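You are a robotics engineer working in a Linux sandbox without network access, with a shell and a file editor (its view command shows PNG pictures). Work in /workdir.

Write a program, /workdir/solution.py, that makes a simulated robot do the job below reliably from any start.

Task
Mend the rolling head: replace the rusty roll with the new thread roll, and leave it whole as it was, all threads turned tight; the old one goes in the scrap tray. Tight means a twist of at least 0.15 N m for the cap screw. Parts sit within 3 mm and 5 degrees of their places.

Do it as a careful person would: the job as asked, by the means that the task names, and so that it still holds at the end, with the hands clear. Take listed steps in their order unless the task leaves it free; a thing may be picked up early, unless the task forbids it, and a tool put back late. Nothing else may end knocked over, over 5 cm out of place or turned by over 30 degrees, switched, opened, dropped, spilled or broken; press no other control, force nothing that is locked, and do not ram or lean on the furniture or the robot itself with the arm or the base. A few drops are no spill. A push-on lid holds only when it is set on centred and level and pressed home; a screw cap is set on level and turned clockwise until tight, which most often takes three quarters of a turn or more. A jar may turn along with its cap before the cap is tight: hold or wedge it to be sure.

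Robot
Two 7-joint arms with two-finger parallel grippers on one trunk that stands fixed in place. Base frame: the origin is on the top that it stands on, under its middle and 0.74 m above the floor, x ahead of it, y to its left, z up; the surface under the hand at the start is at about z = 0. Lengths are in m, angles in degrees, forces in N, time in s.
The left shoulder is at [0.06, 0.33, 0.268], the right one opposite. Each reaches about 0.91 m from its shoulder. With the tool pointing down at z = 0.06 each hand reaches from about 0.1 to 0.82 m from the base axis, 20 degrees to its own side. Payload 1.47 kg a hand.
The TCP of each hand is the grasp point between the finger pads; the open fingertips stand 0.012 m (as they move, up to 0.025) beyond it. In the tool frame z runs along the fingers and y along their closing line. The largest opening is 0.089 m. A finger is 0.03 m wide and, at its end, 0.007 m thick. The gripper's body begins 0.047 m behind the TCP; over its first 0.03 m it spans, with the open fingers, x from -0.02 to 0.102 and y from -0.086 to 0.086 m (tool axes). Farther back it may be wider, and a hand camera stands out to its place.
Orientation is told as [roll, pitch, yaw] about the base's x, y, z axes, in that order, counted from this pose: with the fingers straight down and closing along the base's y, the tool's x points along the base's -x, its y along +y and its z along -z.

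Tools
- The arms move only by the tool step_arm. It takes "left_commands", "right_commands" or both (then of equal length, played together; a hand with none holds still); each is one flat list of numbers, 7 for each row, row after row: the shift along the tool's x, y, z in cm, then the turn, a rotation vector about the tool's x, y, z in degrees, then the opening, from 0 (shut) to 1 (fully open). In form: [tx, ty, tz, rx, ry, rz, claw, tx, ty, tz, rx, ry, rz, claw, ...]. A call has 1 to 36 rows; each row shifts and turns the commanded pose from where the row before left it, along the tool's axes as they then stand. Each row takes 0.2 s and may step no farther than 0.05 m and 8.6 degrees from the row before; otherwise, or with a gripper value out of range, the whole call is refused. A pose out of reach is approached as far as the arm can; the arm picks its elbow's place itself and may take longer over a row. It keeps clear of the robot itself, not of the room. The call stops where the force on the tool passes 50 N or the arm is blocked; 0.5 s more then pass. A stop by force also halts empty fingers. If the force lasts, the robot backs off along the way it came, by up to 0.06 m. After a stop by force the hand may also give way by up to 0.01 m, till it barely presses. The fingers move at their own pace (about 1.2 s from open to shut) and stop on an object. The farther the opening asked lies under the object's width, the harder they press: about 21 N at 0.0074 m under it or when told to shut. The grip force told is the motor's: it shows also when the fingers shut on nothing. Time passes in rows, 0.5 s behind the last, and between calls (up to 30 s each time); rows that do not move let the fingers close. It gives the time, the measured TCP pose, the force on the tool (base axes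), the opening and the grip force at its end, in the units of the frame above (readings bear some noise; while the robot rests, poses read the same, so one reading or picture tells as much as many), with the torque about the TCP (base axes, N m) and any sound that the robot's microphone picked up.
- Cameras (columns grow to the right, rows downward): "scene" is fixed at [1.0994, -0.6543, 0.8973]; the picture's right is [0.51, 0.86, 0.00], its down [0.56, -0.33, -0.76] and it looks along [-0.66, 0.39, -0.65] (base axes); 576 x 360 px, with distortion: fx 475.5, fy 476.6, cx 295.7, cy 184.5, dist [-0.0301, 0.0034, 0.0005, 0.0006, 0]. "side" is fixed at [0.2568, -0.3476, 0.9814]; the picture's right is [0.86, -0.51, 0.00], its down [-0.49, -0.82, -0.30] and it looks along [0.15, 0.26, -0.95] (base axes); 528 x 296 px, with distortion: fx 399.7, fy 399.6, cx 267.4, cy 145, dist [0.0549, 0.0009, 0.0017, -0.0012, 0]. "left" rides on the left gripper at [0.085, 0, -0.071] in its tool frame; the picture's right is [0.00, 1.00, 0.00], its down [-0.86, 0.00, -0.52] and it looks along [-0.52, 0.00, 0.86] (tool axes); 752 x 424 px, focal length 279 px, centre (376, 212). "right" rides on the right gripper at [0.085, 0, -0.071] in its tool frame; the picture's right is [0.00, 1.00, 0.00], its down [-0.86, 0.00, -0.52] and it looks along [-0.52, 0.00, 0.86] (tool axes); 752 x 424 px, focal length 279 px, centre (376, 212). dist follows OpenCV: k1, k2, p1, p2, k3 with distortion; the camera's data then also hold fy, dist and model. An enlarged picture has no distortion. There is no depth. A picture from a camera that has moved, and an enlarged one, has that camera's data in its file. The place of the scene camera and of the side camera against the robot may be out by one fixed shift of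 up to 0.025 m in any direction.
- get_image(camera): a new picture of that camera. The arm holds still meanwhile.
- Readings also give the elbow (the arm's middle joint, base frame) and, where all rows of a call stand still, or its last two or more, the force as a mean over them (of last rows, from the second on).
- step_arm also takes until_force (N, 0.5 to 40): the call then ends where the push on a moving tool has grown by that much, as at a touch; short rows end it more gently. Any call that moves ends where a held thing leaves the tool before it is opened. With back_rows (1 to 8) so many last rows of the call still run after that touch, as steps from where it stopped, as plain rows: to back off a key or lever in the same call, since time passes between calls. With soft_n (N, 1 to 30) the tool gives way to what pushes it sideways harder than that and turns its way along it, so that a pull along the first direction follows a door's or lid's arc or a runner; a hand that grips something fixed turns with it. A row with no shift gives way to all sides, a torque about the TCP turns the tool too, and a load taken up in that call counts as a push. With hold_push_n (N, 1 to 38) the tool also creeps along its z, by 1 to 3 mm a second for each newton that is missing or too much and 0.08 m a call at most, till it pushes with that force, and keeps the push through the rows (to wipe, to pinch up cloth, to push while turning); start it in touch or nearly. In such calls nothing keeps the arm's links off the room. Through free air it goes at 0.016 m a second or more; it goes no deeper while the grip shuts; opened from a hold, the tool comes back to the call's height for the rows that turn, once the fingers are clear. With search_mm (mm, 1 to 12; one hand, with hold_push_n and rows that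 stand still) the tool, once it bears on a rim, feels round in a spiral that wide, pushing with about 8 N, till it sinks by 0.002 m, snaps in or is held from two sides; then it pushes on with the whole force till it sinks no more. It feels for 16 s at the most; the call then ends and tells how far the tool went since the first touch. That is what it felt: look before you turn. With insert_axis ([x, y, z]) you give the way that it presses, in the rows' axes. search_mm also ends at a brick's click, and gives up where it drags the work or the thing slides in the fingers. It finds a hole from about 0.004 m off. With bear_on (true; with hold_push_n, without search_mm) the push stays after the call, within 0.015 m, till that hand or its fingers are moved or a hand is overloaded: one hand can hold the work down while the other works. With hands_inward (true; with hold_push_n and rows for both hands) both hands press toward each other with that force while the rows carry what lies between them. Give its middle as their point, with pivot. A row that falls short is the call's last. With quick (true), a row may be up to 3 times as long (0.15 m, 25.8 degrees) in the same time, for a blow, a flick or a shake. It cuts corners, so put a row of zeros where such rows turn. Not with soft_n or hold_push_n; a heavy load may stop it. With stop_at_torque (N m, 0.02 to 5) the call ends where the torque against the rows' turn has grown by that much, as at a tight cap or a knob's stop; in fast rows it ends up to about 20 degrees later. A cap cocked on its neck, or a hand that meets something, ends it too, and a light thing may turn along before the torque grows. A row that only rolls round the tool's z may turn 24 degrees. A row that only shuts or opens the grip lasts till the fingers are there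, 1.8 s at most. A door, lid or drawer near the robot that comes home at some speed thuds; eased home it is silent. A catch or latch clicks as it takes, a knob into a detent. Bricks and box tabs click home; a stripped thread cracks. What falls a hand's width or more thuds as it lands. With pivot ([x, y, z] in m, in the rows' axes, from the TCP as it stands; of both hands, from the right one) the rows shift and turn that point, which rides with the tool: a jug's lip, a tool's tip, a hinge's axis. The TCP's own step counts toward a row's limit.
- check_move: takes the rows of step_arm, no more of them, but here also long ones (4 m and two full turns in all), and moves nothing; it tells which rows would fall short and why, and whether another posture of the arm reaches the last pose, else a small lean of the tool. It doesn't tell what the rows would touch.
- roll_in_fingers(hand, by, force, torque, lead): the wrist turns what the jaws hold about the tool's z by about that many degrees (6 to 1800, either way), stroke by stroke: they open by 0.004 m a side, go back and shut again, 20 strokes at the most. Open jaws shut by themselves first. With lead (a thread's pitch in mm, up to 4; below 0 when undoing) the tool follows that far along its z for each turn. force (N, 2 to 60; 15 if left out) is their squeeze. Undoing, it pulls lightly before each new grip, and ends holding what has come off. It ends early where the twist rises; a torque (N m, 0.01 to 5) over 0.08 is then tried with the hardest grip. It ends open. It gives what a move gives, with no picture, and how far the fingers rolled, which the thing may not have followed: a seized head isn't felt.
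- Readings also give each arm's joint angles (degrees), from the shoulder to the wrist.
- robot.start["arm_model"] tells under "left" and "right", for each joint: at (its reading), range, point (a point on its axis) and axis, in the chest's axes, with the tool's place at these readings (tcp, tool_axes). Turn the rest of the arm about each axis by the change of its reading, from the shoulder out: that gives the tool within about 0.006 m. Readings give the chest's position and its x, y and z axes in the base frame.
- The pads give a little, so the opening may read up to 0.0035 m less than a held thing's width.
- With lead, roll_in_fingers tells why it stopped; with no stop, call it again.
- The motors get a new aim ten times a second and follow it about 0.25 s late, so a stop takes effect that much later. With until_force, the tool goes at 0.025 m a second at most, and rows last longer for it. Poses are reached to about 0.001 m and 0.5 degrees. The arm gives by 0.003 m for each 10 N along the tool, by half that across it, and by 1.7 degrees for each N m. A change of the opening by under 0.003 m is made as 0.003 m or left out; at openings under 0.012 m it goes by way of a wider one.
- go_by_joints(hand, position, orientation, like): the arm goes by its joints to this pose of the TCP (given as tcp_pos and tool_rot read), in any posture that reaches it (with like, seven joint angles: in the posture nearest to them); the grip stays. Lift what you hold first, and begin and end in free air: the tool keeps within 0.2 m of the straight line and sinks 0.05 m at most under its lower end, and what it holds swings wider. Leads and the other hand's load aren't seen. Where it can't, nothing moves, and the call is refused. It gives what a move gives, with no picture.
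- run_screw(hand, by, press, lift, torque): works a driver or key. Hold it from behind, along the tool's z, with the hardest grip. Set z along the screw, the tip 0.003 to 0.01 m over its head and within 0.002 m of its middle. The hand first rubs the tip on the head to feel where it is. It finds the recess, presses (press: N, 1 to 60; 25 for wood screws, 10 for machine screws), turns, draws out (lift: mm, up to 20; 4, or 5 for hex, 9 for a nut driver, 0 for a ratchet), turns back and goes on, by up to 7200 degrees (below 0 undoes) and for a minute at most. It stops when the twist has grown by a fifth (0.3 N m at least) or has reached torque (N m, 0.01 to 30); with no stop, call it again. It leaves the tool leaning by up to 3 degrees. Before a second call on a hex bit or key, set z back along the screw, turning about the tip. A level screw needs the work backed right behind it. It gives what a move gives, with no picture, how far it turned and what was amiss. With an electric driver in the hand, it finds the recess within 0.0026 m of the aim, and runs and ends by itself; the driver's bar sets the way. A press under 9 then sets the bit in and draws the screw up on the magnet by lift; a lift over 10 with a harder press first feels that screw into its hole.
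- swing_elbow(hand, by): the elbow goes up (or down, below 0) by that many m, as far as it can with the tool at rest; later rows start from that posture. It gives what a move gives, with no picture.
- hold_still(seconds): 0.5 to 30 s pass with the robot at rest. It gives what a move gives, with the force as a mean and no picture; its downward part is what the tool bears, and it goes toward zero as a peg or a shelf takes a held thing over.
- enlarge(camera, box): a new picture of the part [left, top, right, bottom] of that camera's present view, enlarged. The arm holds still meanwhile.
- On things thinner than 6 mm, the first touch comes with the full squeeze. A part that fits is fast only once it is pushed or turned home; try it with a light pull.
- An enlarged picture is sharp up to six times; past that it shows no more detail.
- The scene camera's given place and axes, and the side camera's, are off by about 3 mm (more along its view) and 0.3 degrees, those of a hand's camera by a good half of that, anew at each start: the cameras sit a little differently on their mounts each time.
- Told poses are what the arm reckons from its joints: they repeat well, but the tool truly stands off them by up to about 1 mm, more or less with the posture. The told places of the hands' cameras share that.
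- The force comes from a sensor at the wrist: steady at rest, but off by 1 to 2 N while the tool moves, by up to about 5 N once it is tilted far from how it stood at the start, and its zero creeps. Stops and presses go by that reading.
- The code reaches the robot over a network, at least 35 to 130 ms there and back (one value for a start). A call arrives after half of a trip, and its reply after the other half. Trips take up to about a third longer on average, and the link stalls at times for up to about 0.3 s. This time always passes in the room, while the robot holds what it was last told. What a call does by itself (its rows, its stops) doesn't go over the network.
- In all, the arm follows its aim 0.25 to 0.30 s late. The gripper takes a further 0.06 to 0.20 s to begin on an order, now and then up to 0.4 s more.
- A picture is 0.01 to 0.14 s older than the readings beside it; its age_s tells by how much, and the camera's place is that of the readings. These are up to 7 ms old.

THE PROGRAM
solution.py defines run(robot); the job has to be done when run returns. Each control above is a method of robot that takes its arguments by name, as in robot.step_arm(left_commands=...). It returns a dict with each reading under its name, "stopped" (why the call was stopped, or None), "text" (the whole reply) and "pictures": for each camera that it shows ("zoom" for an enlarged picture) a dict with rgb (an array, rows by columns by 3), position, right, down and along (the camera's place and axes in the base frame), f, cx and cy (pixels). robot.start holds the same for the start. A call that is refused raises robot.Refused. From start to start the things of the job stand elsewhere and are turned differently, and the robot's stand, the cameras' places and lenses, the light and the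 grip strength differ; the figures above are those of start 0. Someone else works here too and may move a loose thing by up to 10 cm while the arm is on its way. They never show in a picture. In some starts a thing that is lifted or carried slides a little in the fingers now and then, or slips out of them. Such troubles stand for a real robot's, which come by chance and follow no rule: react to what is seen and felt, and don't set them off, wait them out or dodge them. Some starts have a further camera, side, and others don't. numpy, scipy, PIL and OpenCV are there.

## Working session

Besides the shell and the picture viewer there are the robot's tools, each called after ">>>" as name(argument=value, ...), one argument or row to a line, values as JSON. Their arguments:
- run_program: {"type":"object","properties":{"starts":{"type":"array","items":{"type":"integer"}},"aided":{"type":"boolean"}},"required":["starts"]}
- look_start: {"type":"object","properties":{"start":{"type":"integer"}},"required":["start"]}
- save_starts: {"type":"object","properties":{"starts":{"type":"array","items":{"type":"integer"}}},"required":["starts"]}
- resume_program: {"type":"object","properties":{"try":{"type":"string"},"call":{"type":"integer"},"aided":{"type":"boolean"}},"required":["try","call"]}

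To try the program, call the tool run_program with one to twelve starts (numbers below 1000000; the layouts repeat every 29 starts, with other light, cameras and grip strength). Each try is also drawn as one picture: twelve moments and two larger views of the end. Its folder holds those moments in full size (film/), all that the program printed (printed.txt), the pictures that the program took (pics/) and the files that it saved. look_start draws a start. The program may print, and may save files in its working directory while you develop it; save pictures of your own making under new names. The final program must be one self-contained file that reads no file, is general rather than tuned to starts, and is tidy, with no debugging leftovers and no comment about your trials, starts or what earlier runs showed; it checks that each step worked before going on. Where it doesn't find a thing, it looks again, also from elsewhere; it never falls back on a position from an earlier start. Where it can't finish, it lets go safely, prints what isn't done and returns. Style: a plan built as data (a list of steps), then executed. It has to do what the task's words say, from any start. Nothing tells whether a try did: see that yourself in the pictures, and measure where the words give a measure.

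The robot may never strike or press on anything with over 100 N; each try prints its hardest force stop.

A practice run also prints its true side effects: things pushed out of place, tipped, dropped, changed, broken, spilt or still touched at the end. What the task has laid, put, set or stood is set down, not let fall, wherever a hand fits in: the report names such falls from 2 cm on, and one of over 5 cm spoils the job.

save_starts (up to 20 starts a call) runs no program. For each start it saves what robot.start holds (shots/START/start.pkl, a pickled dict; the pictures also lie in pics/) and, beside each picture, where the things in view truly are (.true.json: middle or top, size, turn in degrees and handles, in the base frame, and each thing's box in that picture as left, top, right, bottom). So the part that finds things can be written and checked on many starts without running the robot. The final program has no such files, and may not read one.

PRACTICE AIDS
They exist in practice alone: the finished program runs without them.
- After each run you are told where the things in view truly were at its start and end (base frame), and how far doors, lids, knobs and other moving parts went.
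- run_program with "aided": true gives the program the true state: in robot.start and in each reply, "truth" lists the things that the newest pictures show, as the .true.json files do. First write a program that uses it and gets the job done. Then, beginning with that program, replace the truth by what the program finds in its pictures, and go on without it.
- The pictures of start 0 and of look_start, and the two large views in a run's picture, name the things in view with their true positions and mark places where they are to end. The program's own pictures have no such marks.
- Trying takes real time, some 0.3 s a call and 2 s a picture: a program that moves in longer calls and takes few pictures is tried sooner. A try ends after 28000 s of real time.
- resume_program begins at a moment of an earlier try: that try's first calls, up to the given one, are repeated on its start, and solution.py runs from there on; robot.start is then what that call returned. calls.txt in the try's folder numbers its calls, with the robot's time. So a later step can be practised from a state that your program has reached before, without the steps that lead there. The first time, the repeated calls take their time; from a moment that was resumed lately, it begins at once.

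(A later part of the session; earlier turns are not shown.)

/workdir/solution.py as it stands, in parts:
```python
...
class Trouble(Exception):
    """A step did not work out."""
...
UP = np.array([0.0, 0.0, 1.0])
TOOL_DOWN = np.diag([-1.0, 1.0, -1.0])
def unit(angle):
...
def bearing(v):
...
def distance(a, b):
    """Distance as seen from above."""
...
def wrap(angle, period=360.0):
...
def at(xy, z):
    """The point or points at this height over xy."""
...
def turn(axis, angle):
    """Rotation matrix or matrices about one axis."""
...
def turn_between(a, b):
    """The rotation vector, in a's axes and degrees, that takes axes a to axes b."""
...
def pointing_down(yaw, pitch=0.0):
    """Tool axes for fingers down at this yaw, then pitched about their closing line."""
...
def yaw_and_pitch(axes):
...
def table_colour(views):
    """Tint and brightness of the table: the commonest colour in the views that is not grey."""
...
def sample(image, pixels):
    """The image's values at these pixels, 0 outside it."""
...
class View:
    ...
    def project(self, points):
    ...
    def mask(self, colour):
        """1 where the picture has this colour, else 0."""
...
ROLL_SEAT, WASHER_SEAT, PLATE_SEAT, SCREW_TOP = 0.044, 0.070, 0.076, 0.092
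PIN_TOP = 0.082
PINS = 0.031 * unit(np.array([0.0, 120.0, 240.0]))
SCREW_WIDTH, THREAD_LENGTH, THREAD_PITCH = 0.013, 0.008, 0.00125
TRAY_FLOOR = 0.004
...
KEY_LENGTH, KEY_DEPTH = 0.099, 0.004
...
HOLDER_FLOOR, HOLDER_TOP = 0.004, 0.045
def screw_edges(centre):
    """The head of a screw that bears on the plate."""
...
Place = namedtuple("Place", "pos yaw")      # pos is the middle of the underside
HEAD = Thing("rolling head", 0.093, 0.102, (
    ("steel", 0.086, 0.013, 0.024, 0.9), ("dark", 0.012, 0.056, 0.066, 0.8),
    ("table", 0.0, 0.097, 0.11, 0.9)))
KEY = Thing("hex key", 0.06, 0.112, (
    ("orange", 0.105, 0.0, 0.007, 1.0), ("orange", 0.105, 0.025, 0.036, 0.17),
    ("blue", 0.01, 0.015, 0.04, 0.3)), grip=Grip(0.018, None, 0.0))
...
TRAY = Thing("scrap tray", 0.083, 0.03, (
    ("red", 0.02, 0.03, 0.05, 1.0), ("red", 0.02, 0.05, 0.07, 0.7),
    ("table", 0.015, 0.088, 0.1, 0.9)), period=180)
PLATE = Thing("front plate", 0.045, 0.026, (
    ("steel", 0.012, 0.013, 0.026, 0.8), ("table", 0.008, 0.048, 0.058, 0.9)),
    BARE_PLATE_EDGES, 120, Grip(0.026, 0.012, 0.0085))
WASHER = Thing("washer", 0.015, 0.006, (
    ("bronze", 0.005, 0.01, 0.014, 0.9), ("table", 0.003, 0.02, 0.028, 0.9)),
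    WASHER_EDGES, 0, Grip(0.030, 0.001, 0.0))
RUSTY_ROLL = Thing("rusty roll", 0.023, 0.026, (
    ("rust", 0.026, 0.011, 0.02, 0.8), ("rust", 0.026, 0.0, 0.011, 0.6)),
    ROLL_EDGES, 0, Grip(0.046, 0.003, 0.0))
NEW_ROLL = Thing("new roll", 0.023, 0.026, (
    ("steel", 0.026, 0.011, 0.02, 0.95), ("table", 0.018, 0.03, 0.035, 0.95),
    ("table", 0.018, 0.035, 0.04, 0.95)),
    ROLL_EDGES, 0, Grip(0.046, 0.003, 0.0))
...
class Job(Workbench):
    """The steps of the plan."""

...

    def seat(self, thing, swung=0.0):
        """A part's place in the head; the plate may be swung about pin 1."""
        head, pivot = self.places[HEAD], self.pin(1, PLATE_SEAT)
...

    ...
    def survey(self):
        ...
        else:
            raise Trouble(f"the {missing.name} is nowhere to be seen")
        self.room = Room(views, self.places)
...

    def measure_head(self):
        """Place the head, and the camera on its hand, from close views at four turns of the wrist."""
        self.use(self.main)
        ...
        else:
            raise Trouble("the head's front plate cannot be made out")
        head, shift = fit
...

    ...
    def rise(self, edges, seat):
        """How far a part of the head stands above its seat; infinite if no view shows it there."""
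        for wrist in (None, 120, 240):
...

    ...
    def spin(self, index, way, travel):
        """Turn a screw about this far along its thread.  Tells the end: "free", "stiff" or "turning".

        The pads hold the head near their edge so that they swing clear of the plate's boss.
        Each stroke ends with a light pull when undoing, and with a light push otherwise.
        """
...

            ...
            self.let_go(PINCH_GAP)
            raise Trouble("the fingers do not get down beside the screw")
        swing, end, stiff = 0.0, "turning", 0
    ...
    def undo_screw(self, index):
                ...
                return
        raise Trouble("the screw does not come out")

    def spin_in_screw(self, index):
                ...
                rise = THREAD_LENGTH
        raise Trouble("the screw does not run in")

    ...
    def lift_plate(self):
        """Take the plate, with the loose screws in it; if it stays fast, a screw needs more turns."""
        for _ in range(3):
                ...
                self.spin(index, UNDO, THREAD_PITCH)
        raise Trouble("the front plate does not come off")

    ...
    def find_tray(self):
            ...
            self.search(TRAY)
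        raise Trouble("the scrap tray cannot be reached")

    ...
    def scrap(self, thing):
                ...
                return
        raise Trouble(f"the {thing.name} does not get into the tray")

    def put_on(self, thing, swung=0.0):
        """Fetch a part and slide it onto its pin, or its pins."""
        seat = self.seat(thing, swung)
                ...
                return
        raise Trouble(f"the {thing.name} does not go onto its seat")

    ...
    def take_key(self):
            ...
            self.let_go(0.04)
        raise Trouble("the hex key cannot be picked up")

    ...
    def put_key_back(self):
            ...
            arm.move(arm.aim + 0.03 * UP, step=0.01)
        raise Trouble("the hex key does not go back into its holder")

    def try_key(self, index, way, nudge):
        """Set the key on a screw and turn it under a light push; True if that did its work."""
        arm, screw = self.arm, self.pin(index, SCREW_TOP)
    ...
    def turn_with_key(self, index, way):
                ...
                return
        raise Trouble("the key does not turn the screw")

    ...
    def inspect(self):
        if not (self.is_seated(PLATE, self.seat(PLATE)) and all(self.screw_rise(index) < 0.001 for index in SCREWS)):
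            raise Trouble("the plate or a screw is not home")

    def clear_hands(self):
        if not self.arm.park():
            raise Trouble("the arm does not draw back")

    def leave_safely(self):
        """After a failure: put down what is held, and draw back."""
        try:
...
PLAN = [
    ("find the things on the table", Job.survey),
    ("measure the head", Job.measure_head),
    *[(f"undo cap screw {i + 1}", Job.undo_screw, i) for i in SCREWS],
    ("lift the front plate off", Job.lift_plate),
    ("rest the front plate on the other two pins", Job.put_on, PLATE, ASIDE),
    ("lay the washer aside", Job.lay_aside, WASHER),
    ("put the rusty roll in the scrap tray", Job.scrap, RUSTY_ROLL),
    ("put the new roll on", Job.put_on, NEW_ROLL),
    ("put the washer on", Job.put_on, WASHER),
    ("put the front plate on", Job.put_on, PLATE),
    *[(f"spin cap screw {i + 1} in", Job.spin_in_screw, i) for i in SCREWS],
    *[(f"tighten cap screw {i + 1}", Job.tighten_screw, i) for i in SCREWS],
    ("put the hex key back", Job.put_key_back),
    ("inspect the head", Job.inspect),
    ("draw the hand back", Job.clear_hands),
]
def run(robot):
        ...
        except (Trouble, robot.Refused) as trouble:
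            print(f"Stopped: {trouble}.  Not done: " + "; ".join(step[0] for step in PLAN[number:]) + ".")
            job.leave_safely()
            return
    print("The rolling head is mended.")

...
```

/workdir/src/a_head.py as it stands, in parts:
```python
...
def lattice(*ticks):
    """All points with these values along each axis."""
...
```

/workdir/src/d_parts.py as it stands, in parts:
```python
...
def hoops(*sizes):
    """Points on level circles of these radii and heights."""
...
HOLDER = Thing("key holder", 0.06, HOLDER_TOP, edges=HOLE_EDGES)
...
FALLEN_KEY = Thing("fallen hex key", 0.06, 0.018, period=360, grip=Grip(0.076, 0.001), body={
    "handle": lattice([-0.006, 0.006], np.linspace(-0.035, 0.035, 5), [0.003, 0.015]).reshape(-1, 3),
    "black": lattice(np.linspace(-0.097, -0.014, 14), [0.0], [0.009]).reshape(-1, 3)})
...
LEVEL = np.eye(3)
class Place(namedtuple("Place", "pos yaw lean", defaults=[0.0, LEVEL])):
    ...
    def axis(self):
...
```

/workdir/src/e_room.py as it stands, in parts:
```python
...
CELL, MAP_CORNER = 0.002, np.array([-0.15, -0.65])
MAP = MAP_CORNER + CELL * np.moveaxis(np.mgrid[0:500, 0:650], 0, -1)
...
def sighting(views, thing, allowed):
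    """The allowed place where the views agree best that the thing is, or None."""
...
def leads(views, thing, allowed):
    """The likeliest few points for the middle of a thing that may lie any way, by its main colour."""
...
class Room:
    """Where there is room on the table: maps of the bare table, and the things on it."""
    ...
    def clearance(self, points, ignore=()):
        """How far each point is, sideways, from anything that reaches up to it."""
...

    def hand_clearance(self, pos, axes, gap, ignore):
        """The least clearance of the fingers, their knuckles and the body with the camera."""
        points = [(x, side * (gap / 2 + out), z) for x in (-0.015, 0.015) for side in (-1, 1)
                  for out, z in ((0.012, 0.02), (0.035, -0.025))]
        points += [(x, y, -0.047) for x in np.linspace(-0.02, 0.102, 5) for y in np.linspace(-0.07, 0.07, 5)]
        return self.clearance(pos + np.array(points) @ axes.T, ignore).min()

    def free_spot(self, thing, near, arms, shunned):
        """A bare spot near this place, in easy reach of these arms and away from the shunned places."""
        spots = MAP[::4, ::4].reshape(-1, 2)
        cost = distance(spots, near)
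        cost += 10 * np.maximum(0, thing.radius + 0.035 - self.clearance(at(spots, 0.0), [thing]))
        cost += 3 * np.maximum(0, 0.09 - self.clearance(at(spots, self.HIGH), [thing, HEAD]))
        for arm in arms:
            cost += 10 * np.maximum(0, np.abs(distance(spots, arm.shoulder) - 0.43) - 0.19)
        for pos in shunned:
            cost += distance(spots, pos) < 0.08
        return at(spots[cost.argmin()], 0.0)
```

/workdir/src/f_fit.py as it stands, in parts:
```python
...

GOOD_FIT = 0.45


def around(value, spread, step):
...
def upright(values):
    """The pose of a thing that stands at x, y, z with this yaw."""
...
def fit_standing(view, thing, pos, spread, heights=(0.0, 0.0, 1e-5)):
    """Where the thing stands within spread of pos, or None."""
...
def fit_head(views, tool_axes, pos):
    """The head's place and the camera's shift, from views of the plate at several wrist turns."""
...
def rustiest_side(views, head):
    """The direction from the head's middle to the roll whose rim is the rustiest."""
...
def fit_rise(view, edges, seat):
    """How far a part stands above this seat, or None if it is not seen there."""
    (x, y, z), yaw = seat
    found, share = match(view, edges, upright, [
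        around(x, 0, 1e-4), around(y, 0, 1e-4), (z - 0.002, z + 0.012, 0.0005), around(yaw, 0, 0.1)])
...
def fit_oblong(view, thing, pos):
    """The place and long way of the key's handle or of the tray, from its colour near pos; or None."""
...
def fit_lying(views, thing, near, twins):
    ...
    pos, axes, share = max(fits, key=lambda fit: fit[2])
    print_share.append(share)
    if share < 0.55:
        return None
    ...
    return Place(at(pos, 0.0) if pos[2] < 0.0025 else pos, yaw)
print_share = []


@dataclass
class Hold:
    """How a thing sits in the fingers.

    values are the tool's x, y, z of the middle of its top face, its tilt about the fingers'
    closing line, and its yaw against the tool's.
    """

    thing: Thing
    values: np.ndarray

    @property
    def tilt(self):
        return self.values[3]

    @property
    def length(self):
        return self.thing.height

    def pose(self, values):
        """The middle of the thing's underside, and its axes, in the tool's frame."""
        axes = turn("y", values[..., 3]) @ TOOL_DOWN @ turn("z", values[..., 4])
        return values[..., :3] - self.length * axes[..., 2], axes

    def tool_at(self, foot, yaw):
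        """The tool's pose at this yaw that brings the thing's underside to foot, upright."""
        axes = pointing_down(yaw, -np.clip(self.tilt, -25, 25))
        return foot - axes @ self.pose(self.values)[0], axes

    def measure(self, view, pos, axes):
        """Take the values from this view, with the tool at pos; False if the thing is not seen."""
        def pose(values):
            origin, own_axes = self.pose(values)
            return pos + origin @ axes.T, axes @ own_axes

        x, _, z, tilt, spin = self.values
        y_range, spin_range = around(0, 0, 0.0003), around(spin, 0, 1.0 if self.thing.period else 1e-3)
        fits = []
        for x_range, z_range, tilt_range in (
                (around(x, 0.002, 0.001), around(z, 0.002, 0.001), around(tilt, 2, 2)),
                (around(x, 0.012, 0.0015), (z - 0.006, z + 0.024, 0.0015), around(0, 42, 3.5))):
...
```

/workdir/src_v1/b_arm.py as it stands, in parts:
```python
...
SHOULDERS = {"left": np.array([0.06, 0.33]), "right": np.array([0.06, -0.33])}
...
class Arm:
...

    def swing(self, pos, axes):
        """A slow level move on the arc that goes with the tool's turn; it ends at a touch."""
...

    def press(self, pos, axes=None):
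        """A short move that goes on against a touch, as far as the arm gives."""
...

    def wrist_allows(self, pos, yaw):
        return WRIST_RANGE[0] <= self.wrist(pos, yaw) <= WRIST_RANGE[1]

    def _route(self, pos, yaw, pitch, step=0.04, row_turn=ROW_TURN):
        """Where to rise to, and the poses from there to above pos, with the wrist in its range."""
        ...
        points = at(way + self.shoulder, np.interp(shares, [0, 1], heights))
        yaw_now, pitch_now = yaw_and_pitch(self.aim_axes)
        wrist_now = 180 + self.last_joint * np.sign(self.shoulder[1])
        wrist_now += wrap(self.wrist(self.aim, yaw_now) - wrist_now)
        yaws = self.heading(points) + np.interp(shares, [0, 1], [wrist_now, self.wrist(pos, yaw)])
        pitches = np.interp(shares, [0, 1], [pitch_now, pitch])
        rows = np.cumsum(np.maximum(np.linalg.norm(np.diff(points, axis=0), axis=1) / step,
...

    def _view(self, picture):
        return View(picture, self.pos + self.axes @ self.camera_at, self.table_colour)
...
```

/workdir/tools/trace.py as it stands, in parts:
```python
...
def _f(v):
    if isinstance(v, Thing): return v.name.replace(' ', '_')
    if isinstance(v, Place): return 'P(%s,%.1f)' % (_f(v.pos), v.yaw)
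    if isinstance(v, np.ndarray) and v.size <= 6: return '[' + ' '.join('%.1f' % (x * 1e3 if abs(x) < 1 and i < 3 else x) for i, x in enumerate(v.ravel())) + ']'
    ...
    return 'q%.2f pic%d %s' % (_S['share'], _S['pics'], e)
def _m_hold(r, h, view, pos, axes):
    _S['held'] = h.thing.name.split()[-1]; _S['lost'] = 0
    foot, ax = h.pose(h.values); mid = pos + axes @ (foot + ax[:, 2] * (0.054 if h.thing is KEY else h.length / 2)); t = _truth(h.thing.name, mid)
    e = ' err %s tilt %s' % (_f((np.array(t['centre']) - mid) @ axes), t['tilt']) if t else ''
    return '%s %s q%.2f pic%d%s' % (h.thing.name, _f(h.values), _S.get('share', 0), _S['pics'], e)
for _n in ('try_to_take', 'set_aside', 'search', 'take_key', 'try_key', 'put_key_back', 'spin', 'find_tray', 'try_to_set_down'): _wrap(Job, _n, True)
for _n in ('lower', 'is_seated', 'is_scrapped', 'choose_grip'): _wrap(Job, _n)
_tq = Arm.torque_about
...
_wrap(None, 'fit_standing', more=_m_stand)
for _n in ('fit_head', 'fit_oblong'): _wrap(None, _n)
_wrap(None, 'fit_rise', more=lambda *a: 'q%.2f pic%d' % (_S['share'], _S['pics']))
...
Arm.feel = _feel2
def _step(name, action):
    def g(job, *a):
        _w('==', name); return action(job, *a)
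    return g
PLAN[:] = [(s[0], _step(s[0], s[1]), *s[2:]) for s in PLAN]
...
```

```bash
cd /workdir; python3 - <<'E'
exec(open('tools/ed.py').read())
s=open('src/b_arm.py').read()
a=s.index('    def swing('); b=s.index('    def press(')
s=s[:a]+s[b:]
a=s.index('    def _route('); b=s.index('    def _view(')
s=s[:a]+'''    def _route(self, pos, yaw, pitch, step, row_turn=ROW_TURN, hop=False):
        """Where to rise to, and the poses from there to above pos, with the wrist in its range."""
        lowest = pos[2] if hop else CLEAR_HEIGHT + max(self.hang, fingertip(0.018))
        heights = np.clip([self.aim[2], pos[2]], lowest, LOOKOUT_HEIGHT)
        heights[0] = max(heights[0], min(heights[1], LOOKOUT_HEIGHT - 0.05))
        shares = np.linspace(0, 1, 400)
        way = self.aim[:2] + shares[:, None] * (pos[:2] - self.aim[:2]) - self.shoulder
        radii = np.linalg.norm(way, axis=1)
        way *= np.maximum(1, min(SHOULDER_GAP, radii[0], radii[-1]) / radii)[:, None]
        points = at(way + self.shoulder, np.interp(shares, [0, 1], heights))
        yaw_now, pitch_now = yaw_and_pitch(self.aim_axes)
        wrist_now = 180 + self.last_joint * np.sign(self.shoulder[1])
        wrist_now += wrap(self.wrist(self.aim, yaw_now) - wrist_now)
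        yaws = self.heading(points) + np.interp(shares, [0, 1], [wrist_now, self.wrist(pos, yaw)])
        pitches = np.interp(shares, [0, 1], [pitch_now, pitch])
        rows = np.cumsum(np.maximum(np.linalg.norm(np.diff(points, axis=0), axis=1) / step,
                                    np.hypot(np.diff(yaws), np.diff(pitches)) / row_turn) + 1e-9)
        picks = np.searchsorted(rows, np.linspace(0, rows[-1], int(rows[-1] * 1.05) + 2)[1:] - 1e-12) + 1
        return points[0], [(points[i], pointing_down(yaws[i], pitches[i]), self.claw) for i in picks]

    def reaches(self, pos, yaw, pitch=0.0):
        """Can the hand get there, and a little lower and nearer to its shoulder?"""
        if not self.wrist_allows(pos, yaw):
            return False
        pos = pos - at(0.005 * unit(self.heading(pos)), 0.005)
        top, poses = self._route(pos, yaw, pitch, step=0.1, row_turn=30.0)
        poses = [(top, self.aim_axes, self.claw), *poses, (pos, *poses[-1][1:])]
        return "fall short" not in self.robot.check_move(**self._rows(poses))["text"]

    def travel(self, pos, yaw, pitch=0.0, hop=False):
        """Go to pos or, where that is low and this is more than a hop, to the clear height above it."""
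        top, poses = self._route(pos, yaw, pitch, 0.03 if self.hang else 0.04, hop=hop)
        if top[2] - self.aim[2] > 0.002 and not self.play(self._straight(top, None, 0.03)):
            return False
        self._right_elbow()
        went = self.play(poses) and self._arrived()
        return went and (pos[2] < self.aim[2] + 0.005 or self.move(pos, step=0.04))

    def _right_elbow(self):
        """Bring an elbow that has swung out back up: the arm is less true with it out."""
        if abs((self.elbow[:2] - self.shoulder) @ unit(self.heading(self.pos) + 90)) > ELBOW_STRAY:
            self._read(self.robot.swing_elbow(hand=self.side, by=0.3))

    def park(self):
        """Fold up high in front of the shoulder, out of the other arm's way."""
        pos = at(self.shoulder + [0.23, 0.0], 0.55)
        for _ in range(2):
            if not self.parked:
                self.travel(pos, 180.0)
                self.parked = np.linalg.norm(self.pos - pos) < 0.03
        return self.parked

'''+s[b:]
open('src/b_arm.py','w').write(s)
sub('b','''    def wrist_allows(self, pos, yaw):''','''    def wrist_now(self):
        return self.wrist(self.aim, yaw_and_pitch(self.aim_axes)[0])

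    def in_turn(self, wrists):
        """These turns of the wrist, in order from the nearer end."""
        return sorted(wrists, reverse=bool(self.wrist_now() > 180))

    def over(self, pos, z, nearest, farthest):
        """The point at this height over pos, kept within this range of the shoulder."""
        out = np.clip(distance(pos, self.shoulder), nearest, farthest)
        return at(self.shoulder + out * unit(self.heading(pos)), z)

    def wrist_allows(self, pos, yaw):''')
sub('b','''        yaw_now, pitch_now = yaw_and_pitch(self.aim_axes)
        wrist_now = 180 + self.last_joint * np.sign(self.shoulder[1])
        wrist_now += wrap(self.wrist(self.aim, yaw_now) - wrist_now)
''','''        wrist_now = 180 + self.last_joint * np.sign(self.shoulder[1])
        wrist_now += wrap(self.wrist_now() - wrist_now)
''')
sub('b','[pitch_now, pitch]','[yaw_and_pitch(self.aim_axes)[1], pitch]')

s=open('src/e_room.py').read()
a=s.index('    def hand_clearance(')
s=s[:a]+'''    def hand_clearance(self, pos, axes, gap, ignore):
        """The least clearance of the fingers, their knuckles, the body with the camera, and the wrist."""
        points = [(x, side * (gap / 2 + out), z) for x in (-0.015, 0.015) for side in (-1, 1)
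                  for out, z in ((0.012, 0.02), (0.035, -0.025))]
        body = lattice(np.linspace(-0.02, 0.102, 5), np.linspace(-0.07, 0.07, 5), [-0.047]).reshape(-1, 3)
        wrist = hoops((0.04, -0.12), (0.04, -0.2))
        return self.clearance(pos + np.vstack([points, body, wrist]) @ axes.T, ignore).min()

    def free_spots(self, thing, near, arms):
        """Bare spots for the thing, in easy reach of these arms; the nearest to this place first."""
        spots = MAP[::4, ::4].reshape(-1, 2)
        cost = distance(spots, near)
        cost += 10 * np.maximum(0, thing.radius + 0.035 - self.clearance(at(spots, 0.0), [thing]))
        cost += 3 * np.maximum(0, 0.09 - self.clearance(at(spots, self.HIGH), [thing, HEAD, PLATE]))
        for arm in arms:
            cost += 10 * np.maximum(0, np.abs(distance(spots, arm.shoulder) - 0.43) - 0.19)
        for _ in range(8):
            spot = spots[cost.argmin()]
            cost += distance(spots, spot) < 0.06
            yield at(spot, 0.0)
'''
open('src/e_room.py','w').write(s)

sub('f','''    print_share.append(share)
    if share < 0.55:''','''    if share < 0.52:''')
sub('f','print_share = []\n','')
sub('f','return Place(at(xy, 0.0), found[3])' if False else '''    (x, y, z), yaw = seat
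''','''    (x, y, z), yaw = seat.pos, seat.yaw
''')
s=open('src/f_fit.py').read()
a=s.index('@dataclass\nclass Hold:')
s=s[:a]+'''@dataclass
class Hold:
    """How a thing sits in the fingers.

    values are the tool's x, y, z of the middle of its top face, its tilt about the fingers'
    closing line, and its yaw against the tool's.
    """

    thing: Thing
    values: np.ndarray

    pitches = PITCHES

    @property
    def tilt(self):
        return self.values[3]

    @property
    def spin(self):
        return self.values[4]

    @property
    def length(self):
        return self.thing.height

    @property
    def pitch(self):
        """The tool's pitch that brings the thing the nearest to upright."""
        return np.clip(-self.tilt, *self.pitches)

    @property
    def hang(self):
        """How far the thing may reach below the TCP."""
        return np.linalg.norm(self.pose(self.values)[0]) + 0.01

    def pose(self, values):
        """The middle of the thing's underside, and its axes, in the tool's frame."""
        axes = turn("y", values[..., 3]) @ TOOL_DOWN @ turn("z", values[..., 4])
        return values[..., :3] - self.length * axes[..., 2], axes

    def tool_at(self, foot, yaw):
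        """The tool's pose at this yaw that brings the thing's underside down to foot."""
        axes = pointing_down(yaw, self.pitch)
        edge = self.thing.radius * abs(np.sin(np.radians(self.tilt + self.pitch)))
        return foot + edge * UP - axes @ self.pose(self.values)[0], axes

    def measure(self, arm):
        """Take the values from a look at the thing; False if it is not made out."""
        def pose(values):
            origin, own_axes = self.pose(values)
            return arm.pos + origin @ arm.axes.T, arm.axes @ own_axes

        x, _, z, tilt, spin = self.values
        view = arm.look_closely(arm.pos + arm.axes @ [x, 0, z + 0.012], self.thing.radius + 0.02)
        y_range, spin_range = around(0, 0, 0.0003), around(spin, 0, 1.0 if self.thing.period else 1e-3)
        fits = []
        for x_range, z_range, tilt_range in (
                (around(x, 0.002, 0.001), around(z, 0.002, 0.001), around(tilt, 2, 2)),
                (around(x, 0.012, 0.0015), (z - 0.006, z + 0.024, 0.0015), around(tilt, 42, 3.5))):
            fits.append(match(view, self.thing.edges, pose, [x_range, y_range, z_range, tilt_range, spin_range]))
            if fits[-1][1] > 0.7:
                break
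        values, share = max(fits, key=lambda fit: fit[1])
        if share > GOOD_FIT:
            self.values = values
        return share > GOOD_FIT


class KeyHold(Hold):
    """The key, taken across its handle; the values tell of the handle's middle.

    corners are where the camera sees the key end (the tip, the near and the far edge of the
    handle), as along, down and rounding radius.  The handle's edges are sought in strips at
    these offsets from the shaft, and at least span degrees apart.
    """

    length, pitches, field = KEY_LENGTH, (-60.0, 60.0), 0.06
    corners = np.array([[0.0023, 0.0985, 0.0008], [0.0355, 0.006, 0.004], [-0.0325, -0.004, 0.004]])
    strips, span = np.linspace(-0.0015, 0.0015, 7), 12.0

    def measure(self, arm):
        """Solve for the key's pose from the angles at which its corners show."""
        def misses(values):
            sights = values[:2] + self.corners[:, :2] @ turn("z", values[2])[:2, :2] - arm.camera_at[[0, 2]]
            rounding = np.degrees(self.corners[:, 2] / np.linalg.norm(sights, axis=1))
            return bearing(sights) - 90 + rounding * [-1, -1, 1] - seen

        seen = self.corner_angles(arm)
        if seen is None:
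            return False
        fit = least_squares(misses, self.values[[0, 2, 3]], x_scale=[0.001, 0.001, 1.0])
        if fit.cost > 1e-3 or abs(fit.x[0]) > 0.02 or not -0.02 < fit.x[1] < 0.036:
            return False
        self.values[[0, 2, 3]] = fit.x
        return True

    def corner_angles(self, arm):
        """The angles from the tool's z at which the camera sees the corners, or None."""
        def strip(image, *offsets):
            points = np.array([np.column_stack([x, np.full_like(x, y), z]) for y in offsets])
            return sample(image, view.project(arm.pos + points @ arm.axes.T)).mean(0)

        view, angles = arm.look_closely(arm.pos, self.field), np.arange(-4.0, 68.0, 0.03)
        x, z = (arm.camera_at[[0, 2]] + 0.18 * unit(90 + angles)).T
        tone, orange = np.sqrt(view.rgb.astype(np.float32)), view.mask("handle")
        coloured = np.max([strip(orange, y) for y in np.linspace(-0.012, 0.012, 5)], axis=0) > 0.5
        runs, count = ndimage.label(ndimage.binary_closing(coloured, np.ones(40)))
        if not count:
            return None
        handle = angles[runs == np.bincount(runs)[1:].argmax() + 1]
        change = np.linalg.norm(ndimage.gaussian_filter1d(strip(tone, *self.strips), 3, axis=0, order=1), axis=1)
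        near = np.argmax(change * (np.abs(angles - handle[0]) < 0.6))
        ends, _ = find_peaks(change * (angles > angles[near] + self.span), height=0.25 * change[near])
        shaft, beside = strip(tone, *KeyHold.strips), strip(tone, -0.007, -0.006, 0.006, 0.007)
        shade = (shaft[:, 1] / (beside[:, 1] + 1e-3))[:max(0, near - 20)]
        if not len(ends) or len(shade) < 100 or shade[-20:].mean() > 0.85:
            return None
        beyond = np.flatnonzero(shade > (1 + shade[-20:].mean()) / 2)
        return angles[[beyond[-1], near, ends[0]]] if len(beyond) else None


class EndHold(KeyHold):
    """The key, taken by its handle's ends, with the shaft slanting towards the camera's side."""

    field = 0.1
    corners = np.array([[0.0023, 0.0985, 0.0008], [0.005, 0.005, 0.004], [0.005, -0.005, 0.004]])
    strips, span = np.array([-0.016, -0.013, -0.01, 0.01, 0.013, 0.016]), 6.5
'''
open('src/f_fit.py','w').write(s)
sub('f','GOOD_FIT = 0.45\n','GOOD_FIT = 0.45\nPITCHES = (-20.0, 45.0)     # within these the hand stays off the table\n')
E
cat > src/g_hands.py <<'E'


# ---------------------------------------------------------------- finding, taking and putting

TRIES = 5
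LEAN = -15.0                # a tool that leans outward reaches closer to its own base
WRISTS = np.arange(30.0, 331.0, 15.0)


class Workbench:
    """The two arms, what they know of the table, and the handling of loose parts."""

    def __init__(self, robot):
        self.arms = [Arm(robot, side) for side in SHOULDERS]
        self.arm = self.main = self.arms[0]     # the arm at work; the one that works on the head
        self.places, self.room, self.hold = {}, None, None
        self.failed_yaws = []                   # of the grips tried since the last good one

    def use(self, arm):
        if not all(other.park() for other in self.arms if other is not arm):
            raise Trouble("an arm does not get out of the way")
        self.arm = arm

    def go(self, *pose, hop=False):
        if not (self.arm.travel(*pose, hop=hop) or self.is_lost() or self.arm.travel(*pose, hop=hop)):
            raise Trouble("the hand does not get to its place")

    def pin(self, index, z=0.0):
        """Pin 0 is the rusty roll's."""
        head = self.places[HEAD]
        return at(head.pos[:2] + turn("z", head.yaw)[:2, :2] @ PINS[index], z)

    # Finding.

    def look_around(self, pos):
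        """Four views from pos, with the camera turned all round."""
        arm, views = self.arm, []
        for wrist in arm.in_turn((45, 135, 225, 315)):
            self.go(pos, arm.heading(pos) + wrist)
            views.append(arm.look())
        if arm.table_colour is None:
            arm.table_colour = table_colour(views)
            for view in views:
                view.table = arm.table_colour
        return views

    def look_over_table(self, out=0.36, inward=30.0):
        """Views all round from high over each arm's half of the table."""
        views = []
        for arm in sorted(self.arms, key=lambda arm: arm is not self.arm):
            self.use(arm)
            way = -inward * np.sign(arm.shoulder[1])
            views += self.look_around(at(arm.shoulder + out * unit(way), LOOKOUT_HEIGHT))
        return views

    def in_reach(self, points):
        return np.min([distance(points, arm.shoulder) for arm in self.arms], axis=0) < 0.72

    def spot(self, thing, views, near=None):
        """Note where the views show the thing standing on the table, if they do."""
        allowed = self.in_reach(MAP)
        if near is not None:
            allowed &= distance(MAP, near) < 0.16
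        if thing.grip:
            allowed &= distance(MAP, self.places[HEAD].pos) > 0.06
        xy = sighting(views, thing, allowed) if thing.look else None
        if xy is not None:
            self.places[thing] = Place(at(xy, 0.0), self.places[thing].yaw if thing in self.places else 0.0)
        return xy is not None

    def twins(self, thing):
        """The middles of the parts that stay on the head and may be taken for this one."""
        return np.array([self.pin(index, z + twin.height / 2) for index in (1, 2)
                         for twin, z in ((NEW_ROLL, ROLL_SEAT), (WASHER, WASHER_SEAT))])

    def could_lie_at(self, thing, points):
        """Which of these points are in the open, and not within another part of its colour."""
        free = self.in_reach(points) & (self.room.clearance(at(points, 0.0), self.places) > 0.8 * points[..., 2])
        taken = [(middle, 0.02) for middle in self.twins(thing)]
        taken += [(place.middle(other), other.radius + 0.005) for other, place in self.places.items()
                  if other is not thing and other.body and other.body.keys() & thing.body.keys()]
        return free & np.all([np.linalg.norm(points - middle, axis=-1) > size for middle, size in taken], axis=0)

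    def examine(self, thing, near):
        """Note how the thing lies with its middle near this point, if close views show it there."""
        if distance(near, self.arm.shoulder) > 0.66:
            self.use(min(self.arms, key=lambda arm: distance(near, arm.shoulder)))
        arm, views = self.arm, []
        arm.set_gap(FULL_GAP)
        for z in (0.17, 0.33):
            pos = arm.over(near, z, 0.22, 0.62)
            for yaw in arm.heading(pos) + np.array(arm.in_turn((60, 180, 300))):
                if z > 0.3 or self.room.hand_clearance(pos, pointing_down(yaw), FULL_GAP, []) > 0.01:
                    self.go(pos, yaw)
                    views.append(arm.look_closely(near, thing.radius + 0.035))
            if len(views) > 2:
                break
        place = fit_lying(views, thing, near, self.twins(thing))
        if place and place.is_level and not thing.period:
            place = place._replace(yaw=bearing(place.pos - self.places[HEAD].pos))
        self.places[thing] = place or self.places[thing]
        return bool(place)

    def follow_up(self, thing, views):
        """Find the thing by what these views suggest."""
        standing = self.spot(thing, views)
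        if not thing.body:
            return standing
        points = [self.places[thing].middle(thing)] if standing else []
        points += leads(views, thing, lambda points: self.could_lie_at(thing, points))
        return any(self.examine(thing, point) for point in points)

    def search(self, thing):
        """Find a thing anew: at its last place, then around there, then everywhere."""
        arm, place = self.arm, self.places[thing]
        found = (place.pos[2] > 0 and self.examine(thing, place.middle(thing))
                 or self.follow_up(thing, self.look_around(arm.over(place.pos, 0.33, 0.25, 0.55)))
                 or not self.hold and self.follow_up(thing, self.look_over_table()))
        self.use(arm)
        if not found:
            raise Trouble(f"the {thing.name} is nowhere to be seen")

    # Choosing how to turn the hand.

    def best_yaw(self, pos_at, yaws, gap, ignore, pitch_at=lambda yaw: 0.0):
        """The yaw, of these, at which the hand reaches pos_at(yaw) with the most room; or None."""
        arm = self.arm

        def cost(yaw):
            room = self.room.hand_clearance(pos_at(yaw), pointing_down(yaw, pitch_at(yaw)), gap, ignore)
            wrist = arm.wrist(pos_at(yaw), yaw)
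            failures = sum(abs(wrap(yaw - failed)) < 25 for failed in self.failed_yaws)
            return (0.02 * failures - min(room, 0.03) + 2e-5 * abs(wrist - 180)
                    + (3e-5 if self.hold else 1e-5) * abs(wrist - arm.wrist_now()))

        yaws = sorted((yaw for yaw in yaws if arm.wrist_allows(pos_at(yaw), yaw)), key=cost)
        return next((yaw for yaw in yaws[:5] if arm.reaches(pos_at(yaw), yaw, pitch_at(yaw))), None)

    def yaws_at(self, thing, place):
        """The tool yaws at which the fingers fit on the thing, closing about level."""
        if thing.period:
            yaws = place.yaw + np.arange(0, 360, 60 if thing is PLATE else 180)
            askew = np.abs(place.tilt(yaws + 90))
            return yaws[askew < askew.min() + 2]
        if not place.is_level:
            return bearing(place.axis) + np.array([0, 180])
        if place.on_head:
            return place.yaw + np.array([0, 180])
        return self.arm.heading(place.pos) + WRISTS

    @staticmethod
    def grip_pos(thing, place, yaw, pitch):
        """Where the TCP stands to take the thing; a slanting hand takes it near the pads' lower corner."""
        grip, middle, slant = thing.grip, place.middle(thing), np.radians(abs(pitch))
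        offset = grip.offset * np.cos(np.radians(3 * (yaw - place.yaw))) if grip.offset else -0.0002 * pitch
        to_table = (middle[2] - 0.001 - (0.015 - abs(offset)) * np.sin(slant)) / np.cos(slant)
        depth = min(thing.height / 2 - grip.tips, to_table)
        return middle + pointing_down(yaw, pitch) @ [-offset, 0, depth - fingertip(grip.width)]

    def choose_grip(self, thing):
        """Yaw and pitch for taking the thing; turns to the other arm if the main one falls short."""
        place = self.places[thing]
        ignore = [thing, HEAD] if place.on_head else [thing]

        def matching(yaw):
            return np.clip(place.tilt(yaw), PITCHES[0], 25.0) if abs(place.tilt(yaw)) < 60 else 0.0

        for arm in sorted(self.arms, key=lambda arm: arm is not self.main):
            self.use(arm)
            ways = [(self.yaws_at(thing, place), matching)]
            if place.is_level and not thing.period:
                leaning = arm.heading(place.pos) + np.array([180, 170, 190]), lambda yaw: LEAN
                ways.insert(int(distance(place.pos, arm.shoulder) > 0.195), leaning)
            for yaws, pitch_at in ways:
                yaw = self.best_yaw(lambda yaw: self.grip_pos(thing, place, yaw, pitch_at(yaw)), yaws,
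                                    thing.grip.width + 0.012, ignore, pitch_at)
                if yaw is not None:
                    return yaw, pitch_at(yaw)
        raise Trouble(f"the {thing.name} is out of reach")

    # Taking.

    def set_hold(self, hold):
        self.hold, self.arm.hang = hold, hold.hang if hold else 0.0

    def is_lost(self):
        return bool(self.hold) and self.arm.gap < self.hold.thing.grip.width - 0.005

    def check_hold(self):
        """Measure how the held thing sits; if it has left the fingers, find it and give False."""
        thing = self.hold.thing
        for _ in range(2):
            if self.is_lost() or thing.edges is None or self.hold.measure(self.arm):
                break
        self.set_hold(None if self.is_lost() else self.hold)
        if not self.hold:
            if distance(self.arm.pos, self.places[thing].pos) > 0.04:
                self.places[thing] = Place(at(self.arm.pos, 0.0))
            self.search(thing)
        return bool(self.hold)

    def home_in(self, thing, gap):
        """Bring the open hand just above a thing that stands on the table; its yaw and pitch, or None."""
        yaw, pitch = self.choose_grip(thing)
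        arm, was = self.arm, self.places[thing]
        self.go(self.grip_pos(thing, was, yaw, pitch), yaw, pitch)
        arm.set_gap(gap)
        if self.spot(thing, [arm.look()], near=was.pos):
            pos = self.places[thing].pos
            if distance(pos, was.pos) > 0.015:
                return None
            arm.move(at(self.grip_pos(thing, self.places[thing], yaw, pitch), 0.095 + 0.05 * self.is_by_head(pos)))
            place = fit_standing(arm.look_closely(at(pos, thing.height), thing.radius + 0.015), thing, pos, 0.008)
            if place:
                turned = wrap(place.yaw - was.yaw, thing.period) if thing.period else 0.0
                self.places[thing] = Place(place.pos, was.yaw + turned)
                return yaw + turned, pitch
        self.search(thing)
        return self.choose_grip(thing)

    def is_by_head(self, pos):
        return distance(pos, self.places[HEAD].pos) < 0.1

    def grasp(self, thing, yaw, pitch, gap):
        """Lower the fingers around the thing and shut them; False if they do not get it."""
        arm, place = self.arm, self.places[thing]
        pos, axes = self.grip_pos(thing, place, yaw, pitch), pointing_down(yaw, pitch)
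        start = pos - (thing.height + 0.012 + thing.radius * (1 - place.axis[2])) * axes[:, 2]
        if distance(start, arm.aim) > 0.015 or np.linalg.norm(turn_between(arm.aim_axes, axes)) > 15:
            self.go(start, yaw, pitch)
        arm.set_gap(gap)
        arm.move(start, axes)
        if arm.feel(pos, axes) or arm.pos[2] < pos[2] + 0.25 * thing.height:
            arm.set_gap(0.0)
            if abs(arm.gap - thing.grip.width) < 0.003:
                top = (place.pos + thing.height * place.axis - arm.pos) @ arm.axes
                spin = place.yaw - yaw if thing.period else 0.0
                self.set_hold(Hold(thing, np.array([*top, place.tilt(yaw) - pitch, spin])))
        return bool(self.hold)

    def lift(self, place, yaw):
        """Lift what has just been grasped at this place; False if it is stuck."""
        arm, rise = self.arm, 0.015
        if place.on_head:
            rise = max(rise, self.hover(self.hold.thing, place) + 0.002)
            if 0 < abs(place.tilt(yaw)) < 20:
                arm.press(*self.hold.tool_at(place.pos + 0.0025 * UP, yaw))
                arm.press(arm.aim + at(arm.given(), 0.0))
        start = arm.aim
        arm.feel(start + rise * UP, limit=14.0)
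        if self.is_lost() or arm.pos[2] > start[2] + rise - 0.003:
            return True
        arm.feel(start)
        return False

    @staticmethod
    def hover(thing, seat):
        """How far above a seat the thing, with any screws that hang in it, is clear of the pins."""
        return PIN_TOP + 0.006 + 0.005 * (thing is PLATE) - seat.pos[2]

    def try_to_take(self, thing, grip=None):
        """Pick the thing up, or else find out where it is now."""
        place = self.places[thing]
        gap = min(thing.grip.width + (0.007 if place.on_head or thing is PLATE else 0.014), FULL_GAP)
        if grip is None:
            standing = thing.look and place.is_level and place.pos[2] == 0
            grip = self.home_in(thing, gap) if standing else self.choose_grip(thing)
        if grip is None:
            return False
        if self.grasp(thing, *grip, gap) and self.lift(self.places[thing], grip[0]):
            self.failed_yaws = []
            return self.check_hold()
        self.failed_yaws.append(grip[0])
        self.let_go(gap)
        self.search(thing)
        return False

    def take(self, thing):
        if not (self.hold or any(self.try_to_take(thing) for _ in range(2 * TRIES))):
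            raise Trouble(f"the {thing.name} cannot be picked up")

    def take_squarely(self, thing):
        """Have the thing upright in the main hand, setting it down and taking it anew if need be."""
        for _ in range(TRIES):
            self.take(thing)
            if self.arm is self.main and abs(self.hold.tilt) < (18 if thing is PLATE else 8):
                return
            self.set_aside()
        raise Trouble(f"the {thing.name} does not sit squarely in the fingers")

    # Putting.

    def let_go(self, gap):
        """Open the fingers this far and draw them up clear."""
        self.arm.set_gap(gap)
        self.set_hold(None)
        self.arm.move(at(self.arm.aim, max(self.arm.aim[2], CLEAR_HEIGHT + 0.026)), step=0.015)

    def carry_to(self, place, yaws, ignore):
        """Carry the held thing to above this place; the tool's yaw, or None if it is lost or cannot get there."""
        hold, thing = self.hold, self.hold.thing
        yaw = self.best_yaw(lambda yaw: hold.tool_at(place.pos, yaw)[0], yaws, thing.grip.width + 0.008,
                            [thing, *ignore], lambda yaw: hold.pitch)
        if yaw is None:
            return None
        pos, _ = hold.tool_at(place.pos + self.hover(thing, place) * UP, yaw)
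        self.go(pos, yaw, hold.pitch, hop=place.on_head and distance(pos, self.arm.aim) < 0.05)
        return yaw if self.check_hold() else None

    def lower(self, foot, yaw, hover, pauses=()):
        """Lower the held thing, slowly from the hover height on; how far short of foot it stops.

        At each pause on the way the hand gives way to what pushes the thing sideways.
        Gives None if the thing is lost.
        """
        arm = self.arm
        pos, axes = self.hold.tool_at(foot, yaw)
        if arm.aim[2] > pos[2] + hover + 0.027:
            arm.move(pos + (hover + 0.025) * UP, axes, step=0.015)
        if arm.aim[2] > pos[2] + hover + 0.005:
            arm.feel(pos + hover * UP, axes, step=0.005)
            if not self.check_hold():
                return None
        pos, axes = self.hold.tool_at(foot, yaw)
        if np.linalg.norm(pos + hover * UP - arm.aim) > 0.0004:
            arm.move(pos + hover * UP, axes, step=0.005)
        for height in (*pauses, -0.0015):
            if not arm.feel(pos + height * UP, axes, step=0.003, limit=11.0):
                break
            pos = pos + at(arm.given(), 0.0)
        return arm.pos[2] - pos[2] if not self.is_lost() or self.check_hold() else None

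    def try_to_set_down(self, pos, yaws, ignore=()):
        """Set the held thing on the table or in the tray, with the tool at one of these yaws."""
        thing = self.hold.thing
        yaw = self.carry_to(Place(pos), yaws, ignore)
        short = None if yaw is None else self.lower(pos, yaw, 0.012)
        if short is not None and short > 0.008:
            self.arm.move(self.arm.aim + 0.03 * UP, step=0.01)
        elif short is not None:
            self.places[thing] = Place(pos, yaw + self.hold.spin)
            self.let_go(thing.grip.width + 0.008)

    def set_aside(self, yaws_at=None):
        """Set the held thing on a free spot of the table that the main arm reaches."""
        thing = self.hold.thing
        for spot in self.room.free_spots(thing, self.arm.pos, {self.arm, self.main}):
            self.try_to_set_down(spot, yaws_at(spot) if yaws_at else self.arm.heading(spot) + WRISTS)
            if not self.hold:
                return
        raise Trouble(f"there is no free spot for the {thing.name}")
E
cat > src/h_job.py <<'E'


# ---------------------------------------------------------------- the hex key

KEY_DEPTH = 0.004           # the TCP takes the handle so far under its middle
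KEY_BITE = 0.0042           # how deep the key goes into a screw's socket
SLANT = PITCHES[1]
TIGHT = 0.3                 # N m: twice the least that counts as tight
UNDO, DO_UP = 1, -1


class KeyWork(Workbench):
    """Taking the key from its holder, turning screws with it, and putting it back."""

    key_yaw = None          # how its handle stood at first

    def find_key(self):
        """The key's place in its holder; a key that has fallen is first put back there."""
        for _ in range(TRIES):
            self.use(self.main)
            above = at(self.places[HOLDER].pos, 0.18)
            yaw = self.best_yaw(lambda yaw: above, self.arm.heading(above) + WRISTS, 0.04, [KEY])
            if yaw is None:
                break
            self.go(above, yaw)
            place = fit_oblong(self.arm.look(), KEY, above)
            if place:
                self.places.pop(FALLEN_KEY, None)
                self.places[KEY] = self.places[HOLDER] = place
                return place
            if self.key_yaw is None:
                self.search(KEY)
                self.places[HOLDER] = self.places[KEY]
            else:
                self.restore_key()
        raise Trouble("the hex key is not to be had from its holder")

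    def take_key(self):
        arm = self.main
        for _ in range(TRIES):
            place = self.find_key()
            pos = at(place.pos, HOLDER_FLOOR + KEY_LENGTH - KEY_DEPTH)
            yaw = self.best_yaw(lambda yaw: pos, place.yaw + np.array([0, 180]), 0.04, [KEY])
            if yaw is None:
                break
            self.go(at(pos, 0.18), yaw)
            arm.set_gap(0.04)
            place = fit_oblong(arm.look(), KEY, place.pos) or place
            pos, yaw = at(place.pos, pos[2]), yaw + wrap(place.yaw - yaw, 180)
            self.key_yaw = yaw if self.key_yaw is None else self.key_yaw
            arm.move(pos + 0.05 * UP, pointing_down(yaw))
            arm.feel(pos, step=0.005)
            if arm.pos[2] < pos[2] + 0.012:
                arm.set_gap(0.0)
            if abs(arm.gap - KEY.grip.width) < 0.004:
                self.set_hold(KeyHold(KEY, np.array([0, 0, arm.pos[2] - HOLDER_FLOOR - KEY_LENGTH, 0, 0])))
                arm.feel(arm.aim + (HOLDER_TOP + 0.005) * UP, step=0.005, limit=14.0)
                if self.still_has_key():
                    return
            self.let_go(0.04)
        raise Trouble("the hex key cannot be picked up")

    def still_has_key(self):
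        if self.is_lost():
            self.set_hold(None)
            self.places[FALLEN_KEY] = Place(at(self.arm.pos, 0.0))
        return bool(self.hold)

    def measure_key(self):
        """Measure how the key sits, with bare table behind its tip; False if that fails."""
        arm, height = self.arm, 0.24
        sight = self.hold.pose(self.hold.values)[0] - arm.camera_at
        behind = arm.camera_at[0] + sight[0] * (height - arm.camera_at[2]) / sight[2]
        for spot in self.room.free_spots(WASHER, arm.pos, [arm]):
            yaw = arm.heading(spot) + np.clip(arm.wrist_now(), 60, 300)
            self.go(at(spot[:2] + behind * unit(yaw), height), yaw)
            if not self.still_has_key():
                break
            if self.hold.measure(arm):
                self.set_hold(self.hold)
                return True
        return False

    def holster(self, yaws):
        """Stand the held key in its holder, with the tool at one of these yaws, unless it is lost."""
        arm, hold, hole = self.arm, self.hold, self.places[HOLDER].pos
        for attempt in range(2 * TRIES):
            self.measure_key()
            if not self.hold:
                return
            yaw = self.best_yaw(lambda yaw: hold.tool_at(at(hole, HOLDER_FLOOR), yaw)[0], yaws,
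                                hold.thing.grip.width, [KEY, FALLEN_KEY, HOLDER], lambda yaw: hold.pitch)
            if yaw is None:
                break
            self.go(hold.tool_at(at(hole, CLEAR_HEIGHT), yaw)[0], yaw, hold.pitch)
            seen = fit_standing(arm.look_closely(at(hole, HOLDER_TOP), 0.025), HOLDER, hole, 0.008)
            nudge = at(0.002 * np.sqrt(attempt) * unit(yaw + 137 * (attempt - 1)), 0.0)
            pos, axes = hold.tool_at(at(seen.pos if seen else hole, HOLDER_FLOOR) + nudge, yaw)
            arm.move(pos + (HOLDER_TOP + 0.025) * UP, axes)
            arm.feel(pos - 0.002 * UP, axes, limit=10.0)
            if not self.still_has_key() or arm.pos[2] < pos[2] + 0.028:
                self.let_go(hold.thing.grip.width + 0.022)
                return
            arm.move(arm.aim + 0.03 * UP, step=0.01)
        raise Trouble("the hex key does not go back into its holder")

    def put_key_back(self):
        for _ in range(TRIES):
            if self.hold:
                self.holster([self.key_yaw])
            if abs(wrap(self.find_key().yaw - self.key_yaw, 180)) < 15:
                return
            self.take_key()
        raise Trouble("the hex key does not stand in its holder as it did")

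    # A fallen key.

    def restore_key(self):
        """Pick the fallen key up with a slanting hand, so that it can be stood in its holder."""
        self.places.setdefault(FALLEN_KEY, Place(self.places[HOLDER].pos))
        self.search(FALLEN_KEY)
        for _ in range(2 * TRIES):
            place = self.places[FALLEN_KEY]
            self.use(self.main)
            if place.axis[2] < 0.5:
                self.topple_key(place)
            elif not (self.suits_slant(place) and self.arm.reaches(self.slant_pos(place), place.yaw, SLANT)):
                self.lay_key_anew()
            elif self.try_to_take(FALLEN_KEY, (place.yaw, SLANT)):
                handle = self.hold.pose(self.hold.values)[0] / 2 + self.hold.values[:3] / 2
                self.set_hold(EndHold(FALLEN_KEY, np.array([*handle, 90 + self.hold.tilt, 0.0])))
                self.holster(self.arm.heading(self.places[HOLDER].pos) + WRISTS)
                return
        raise Trouble("the fallen hex key cannot be picked up")

    def slant_pos(self, place):
        return self.grip_pos(FALLEN_KEY, place, place.yaw, SLANT)

    def suits_slant(self, place):
        """Does a key at this place lie flat, point away from the main arm, and leave it room?"""
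        room = self.room.hand_clearance(self.slant_pos(place), pointing_down(place.yaw, SLANT),
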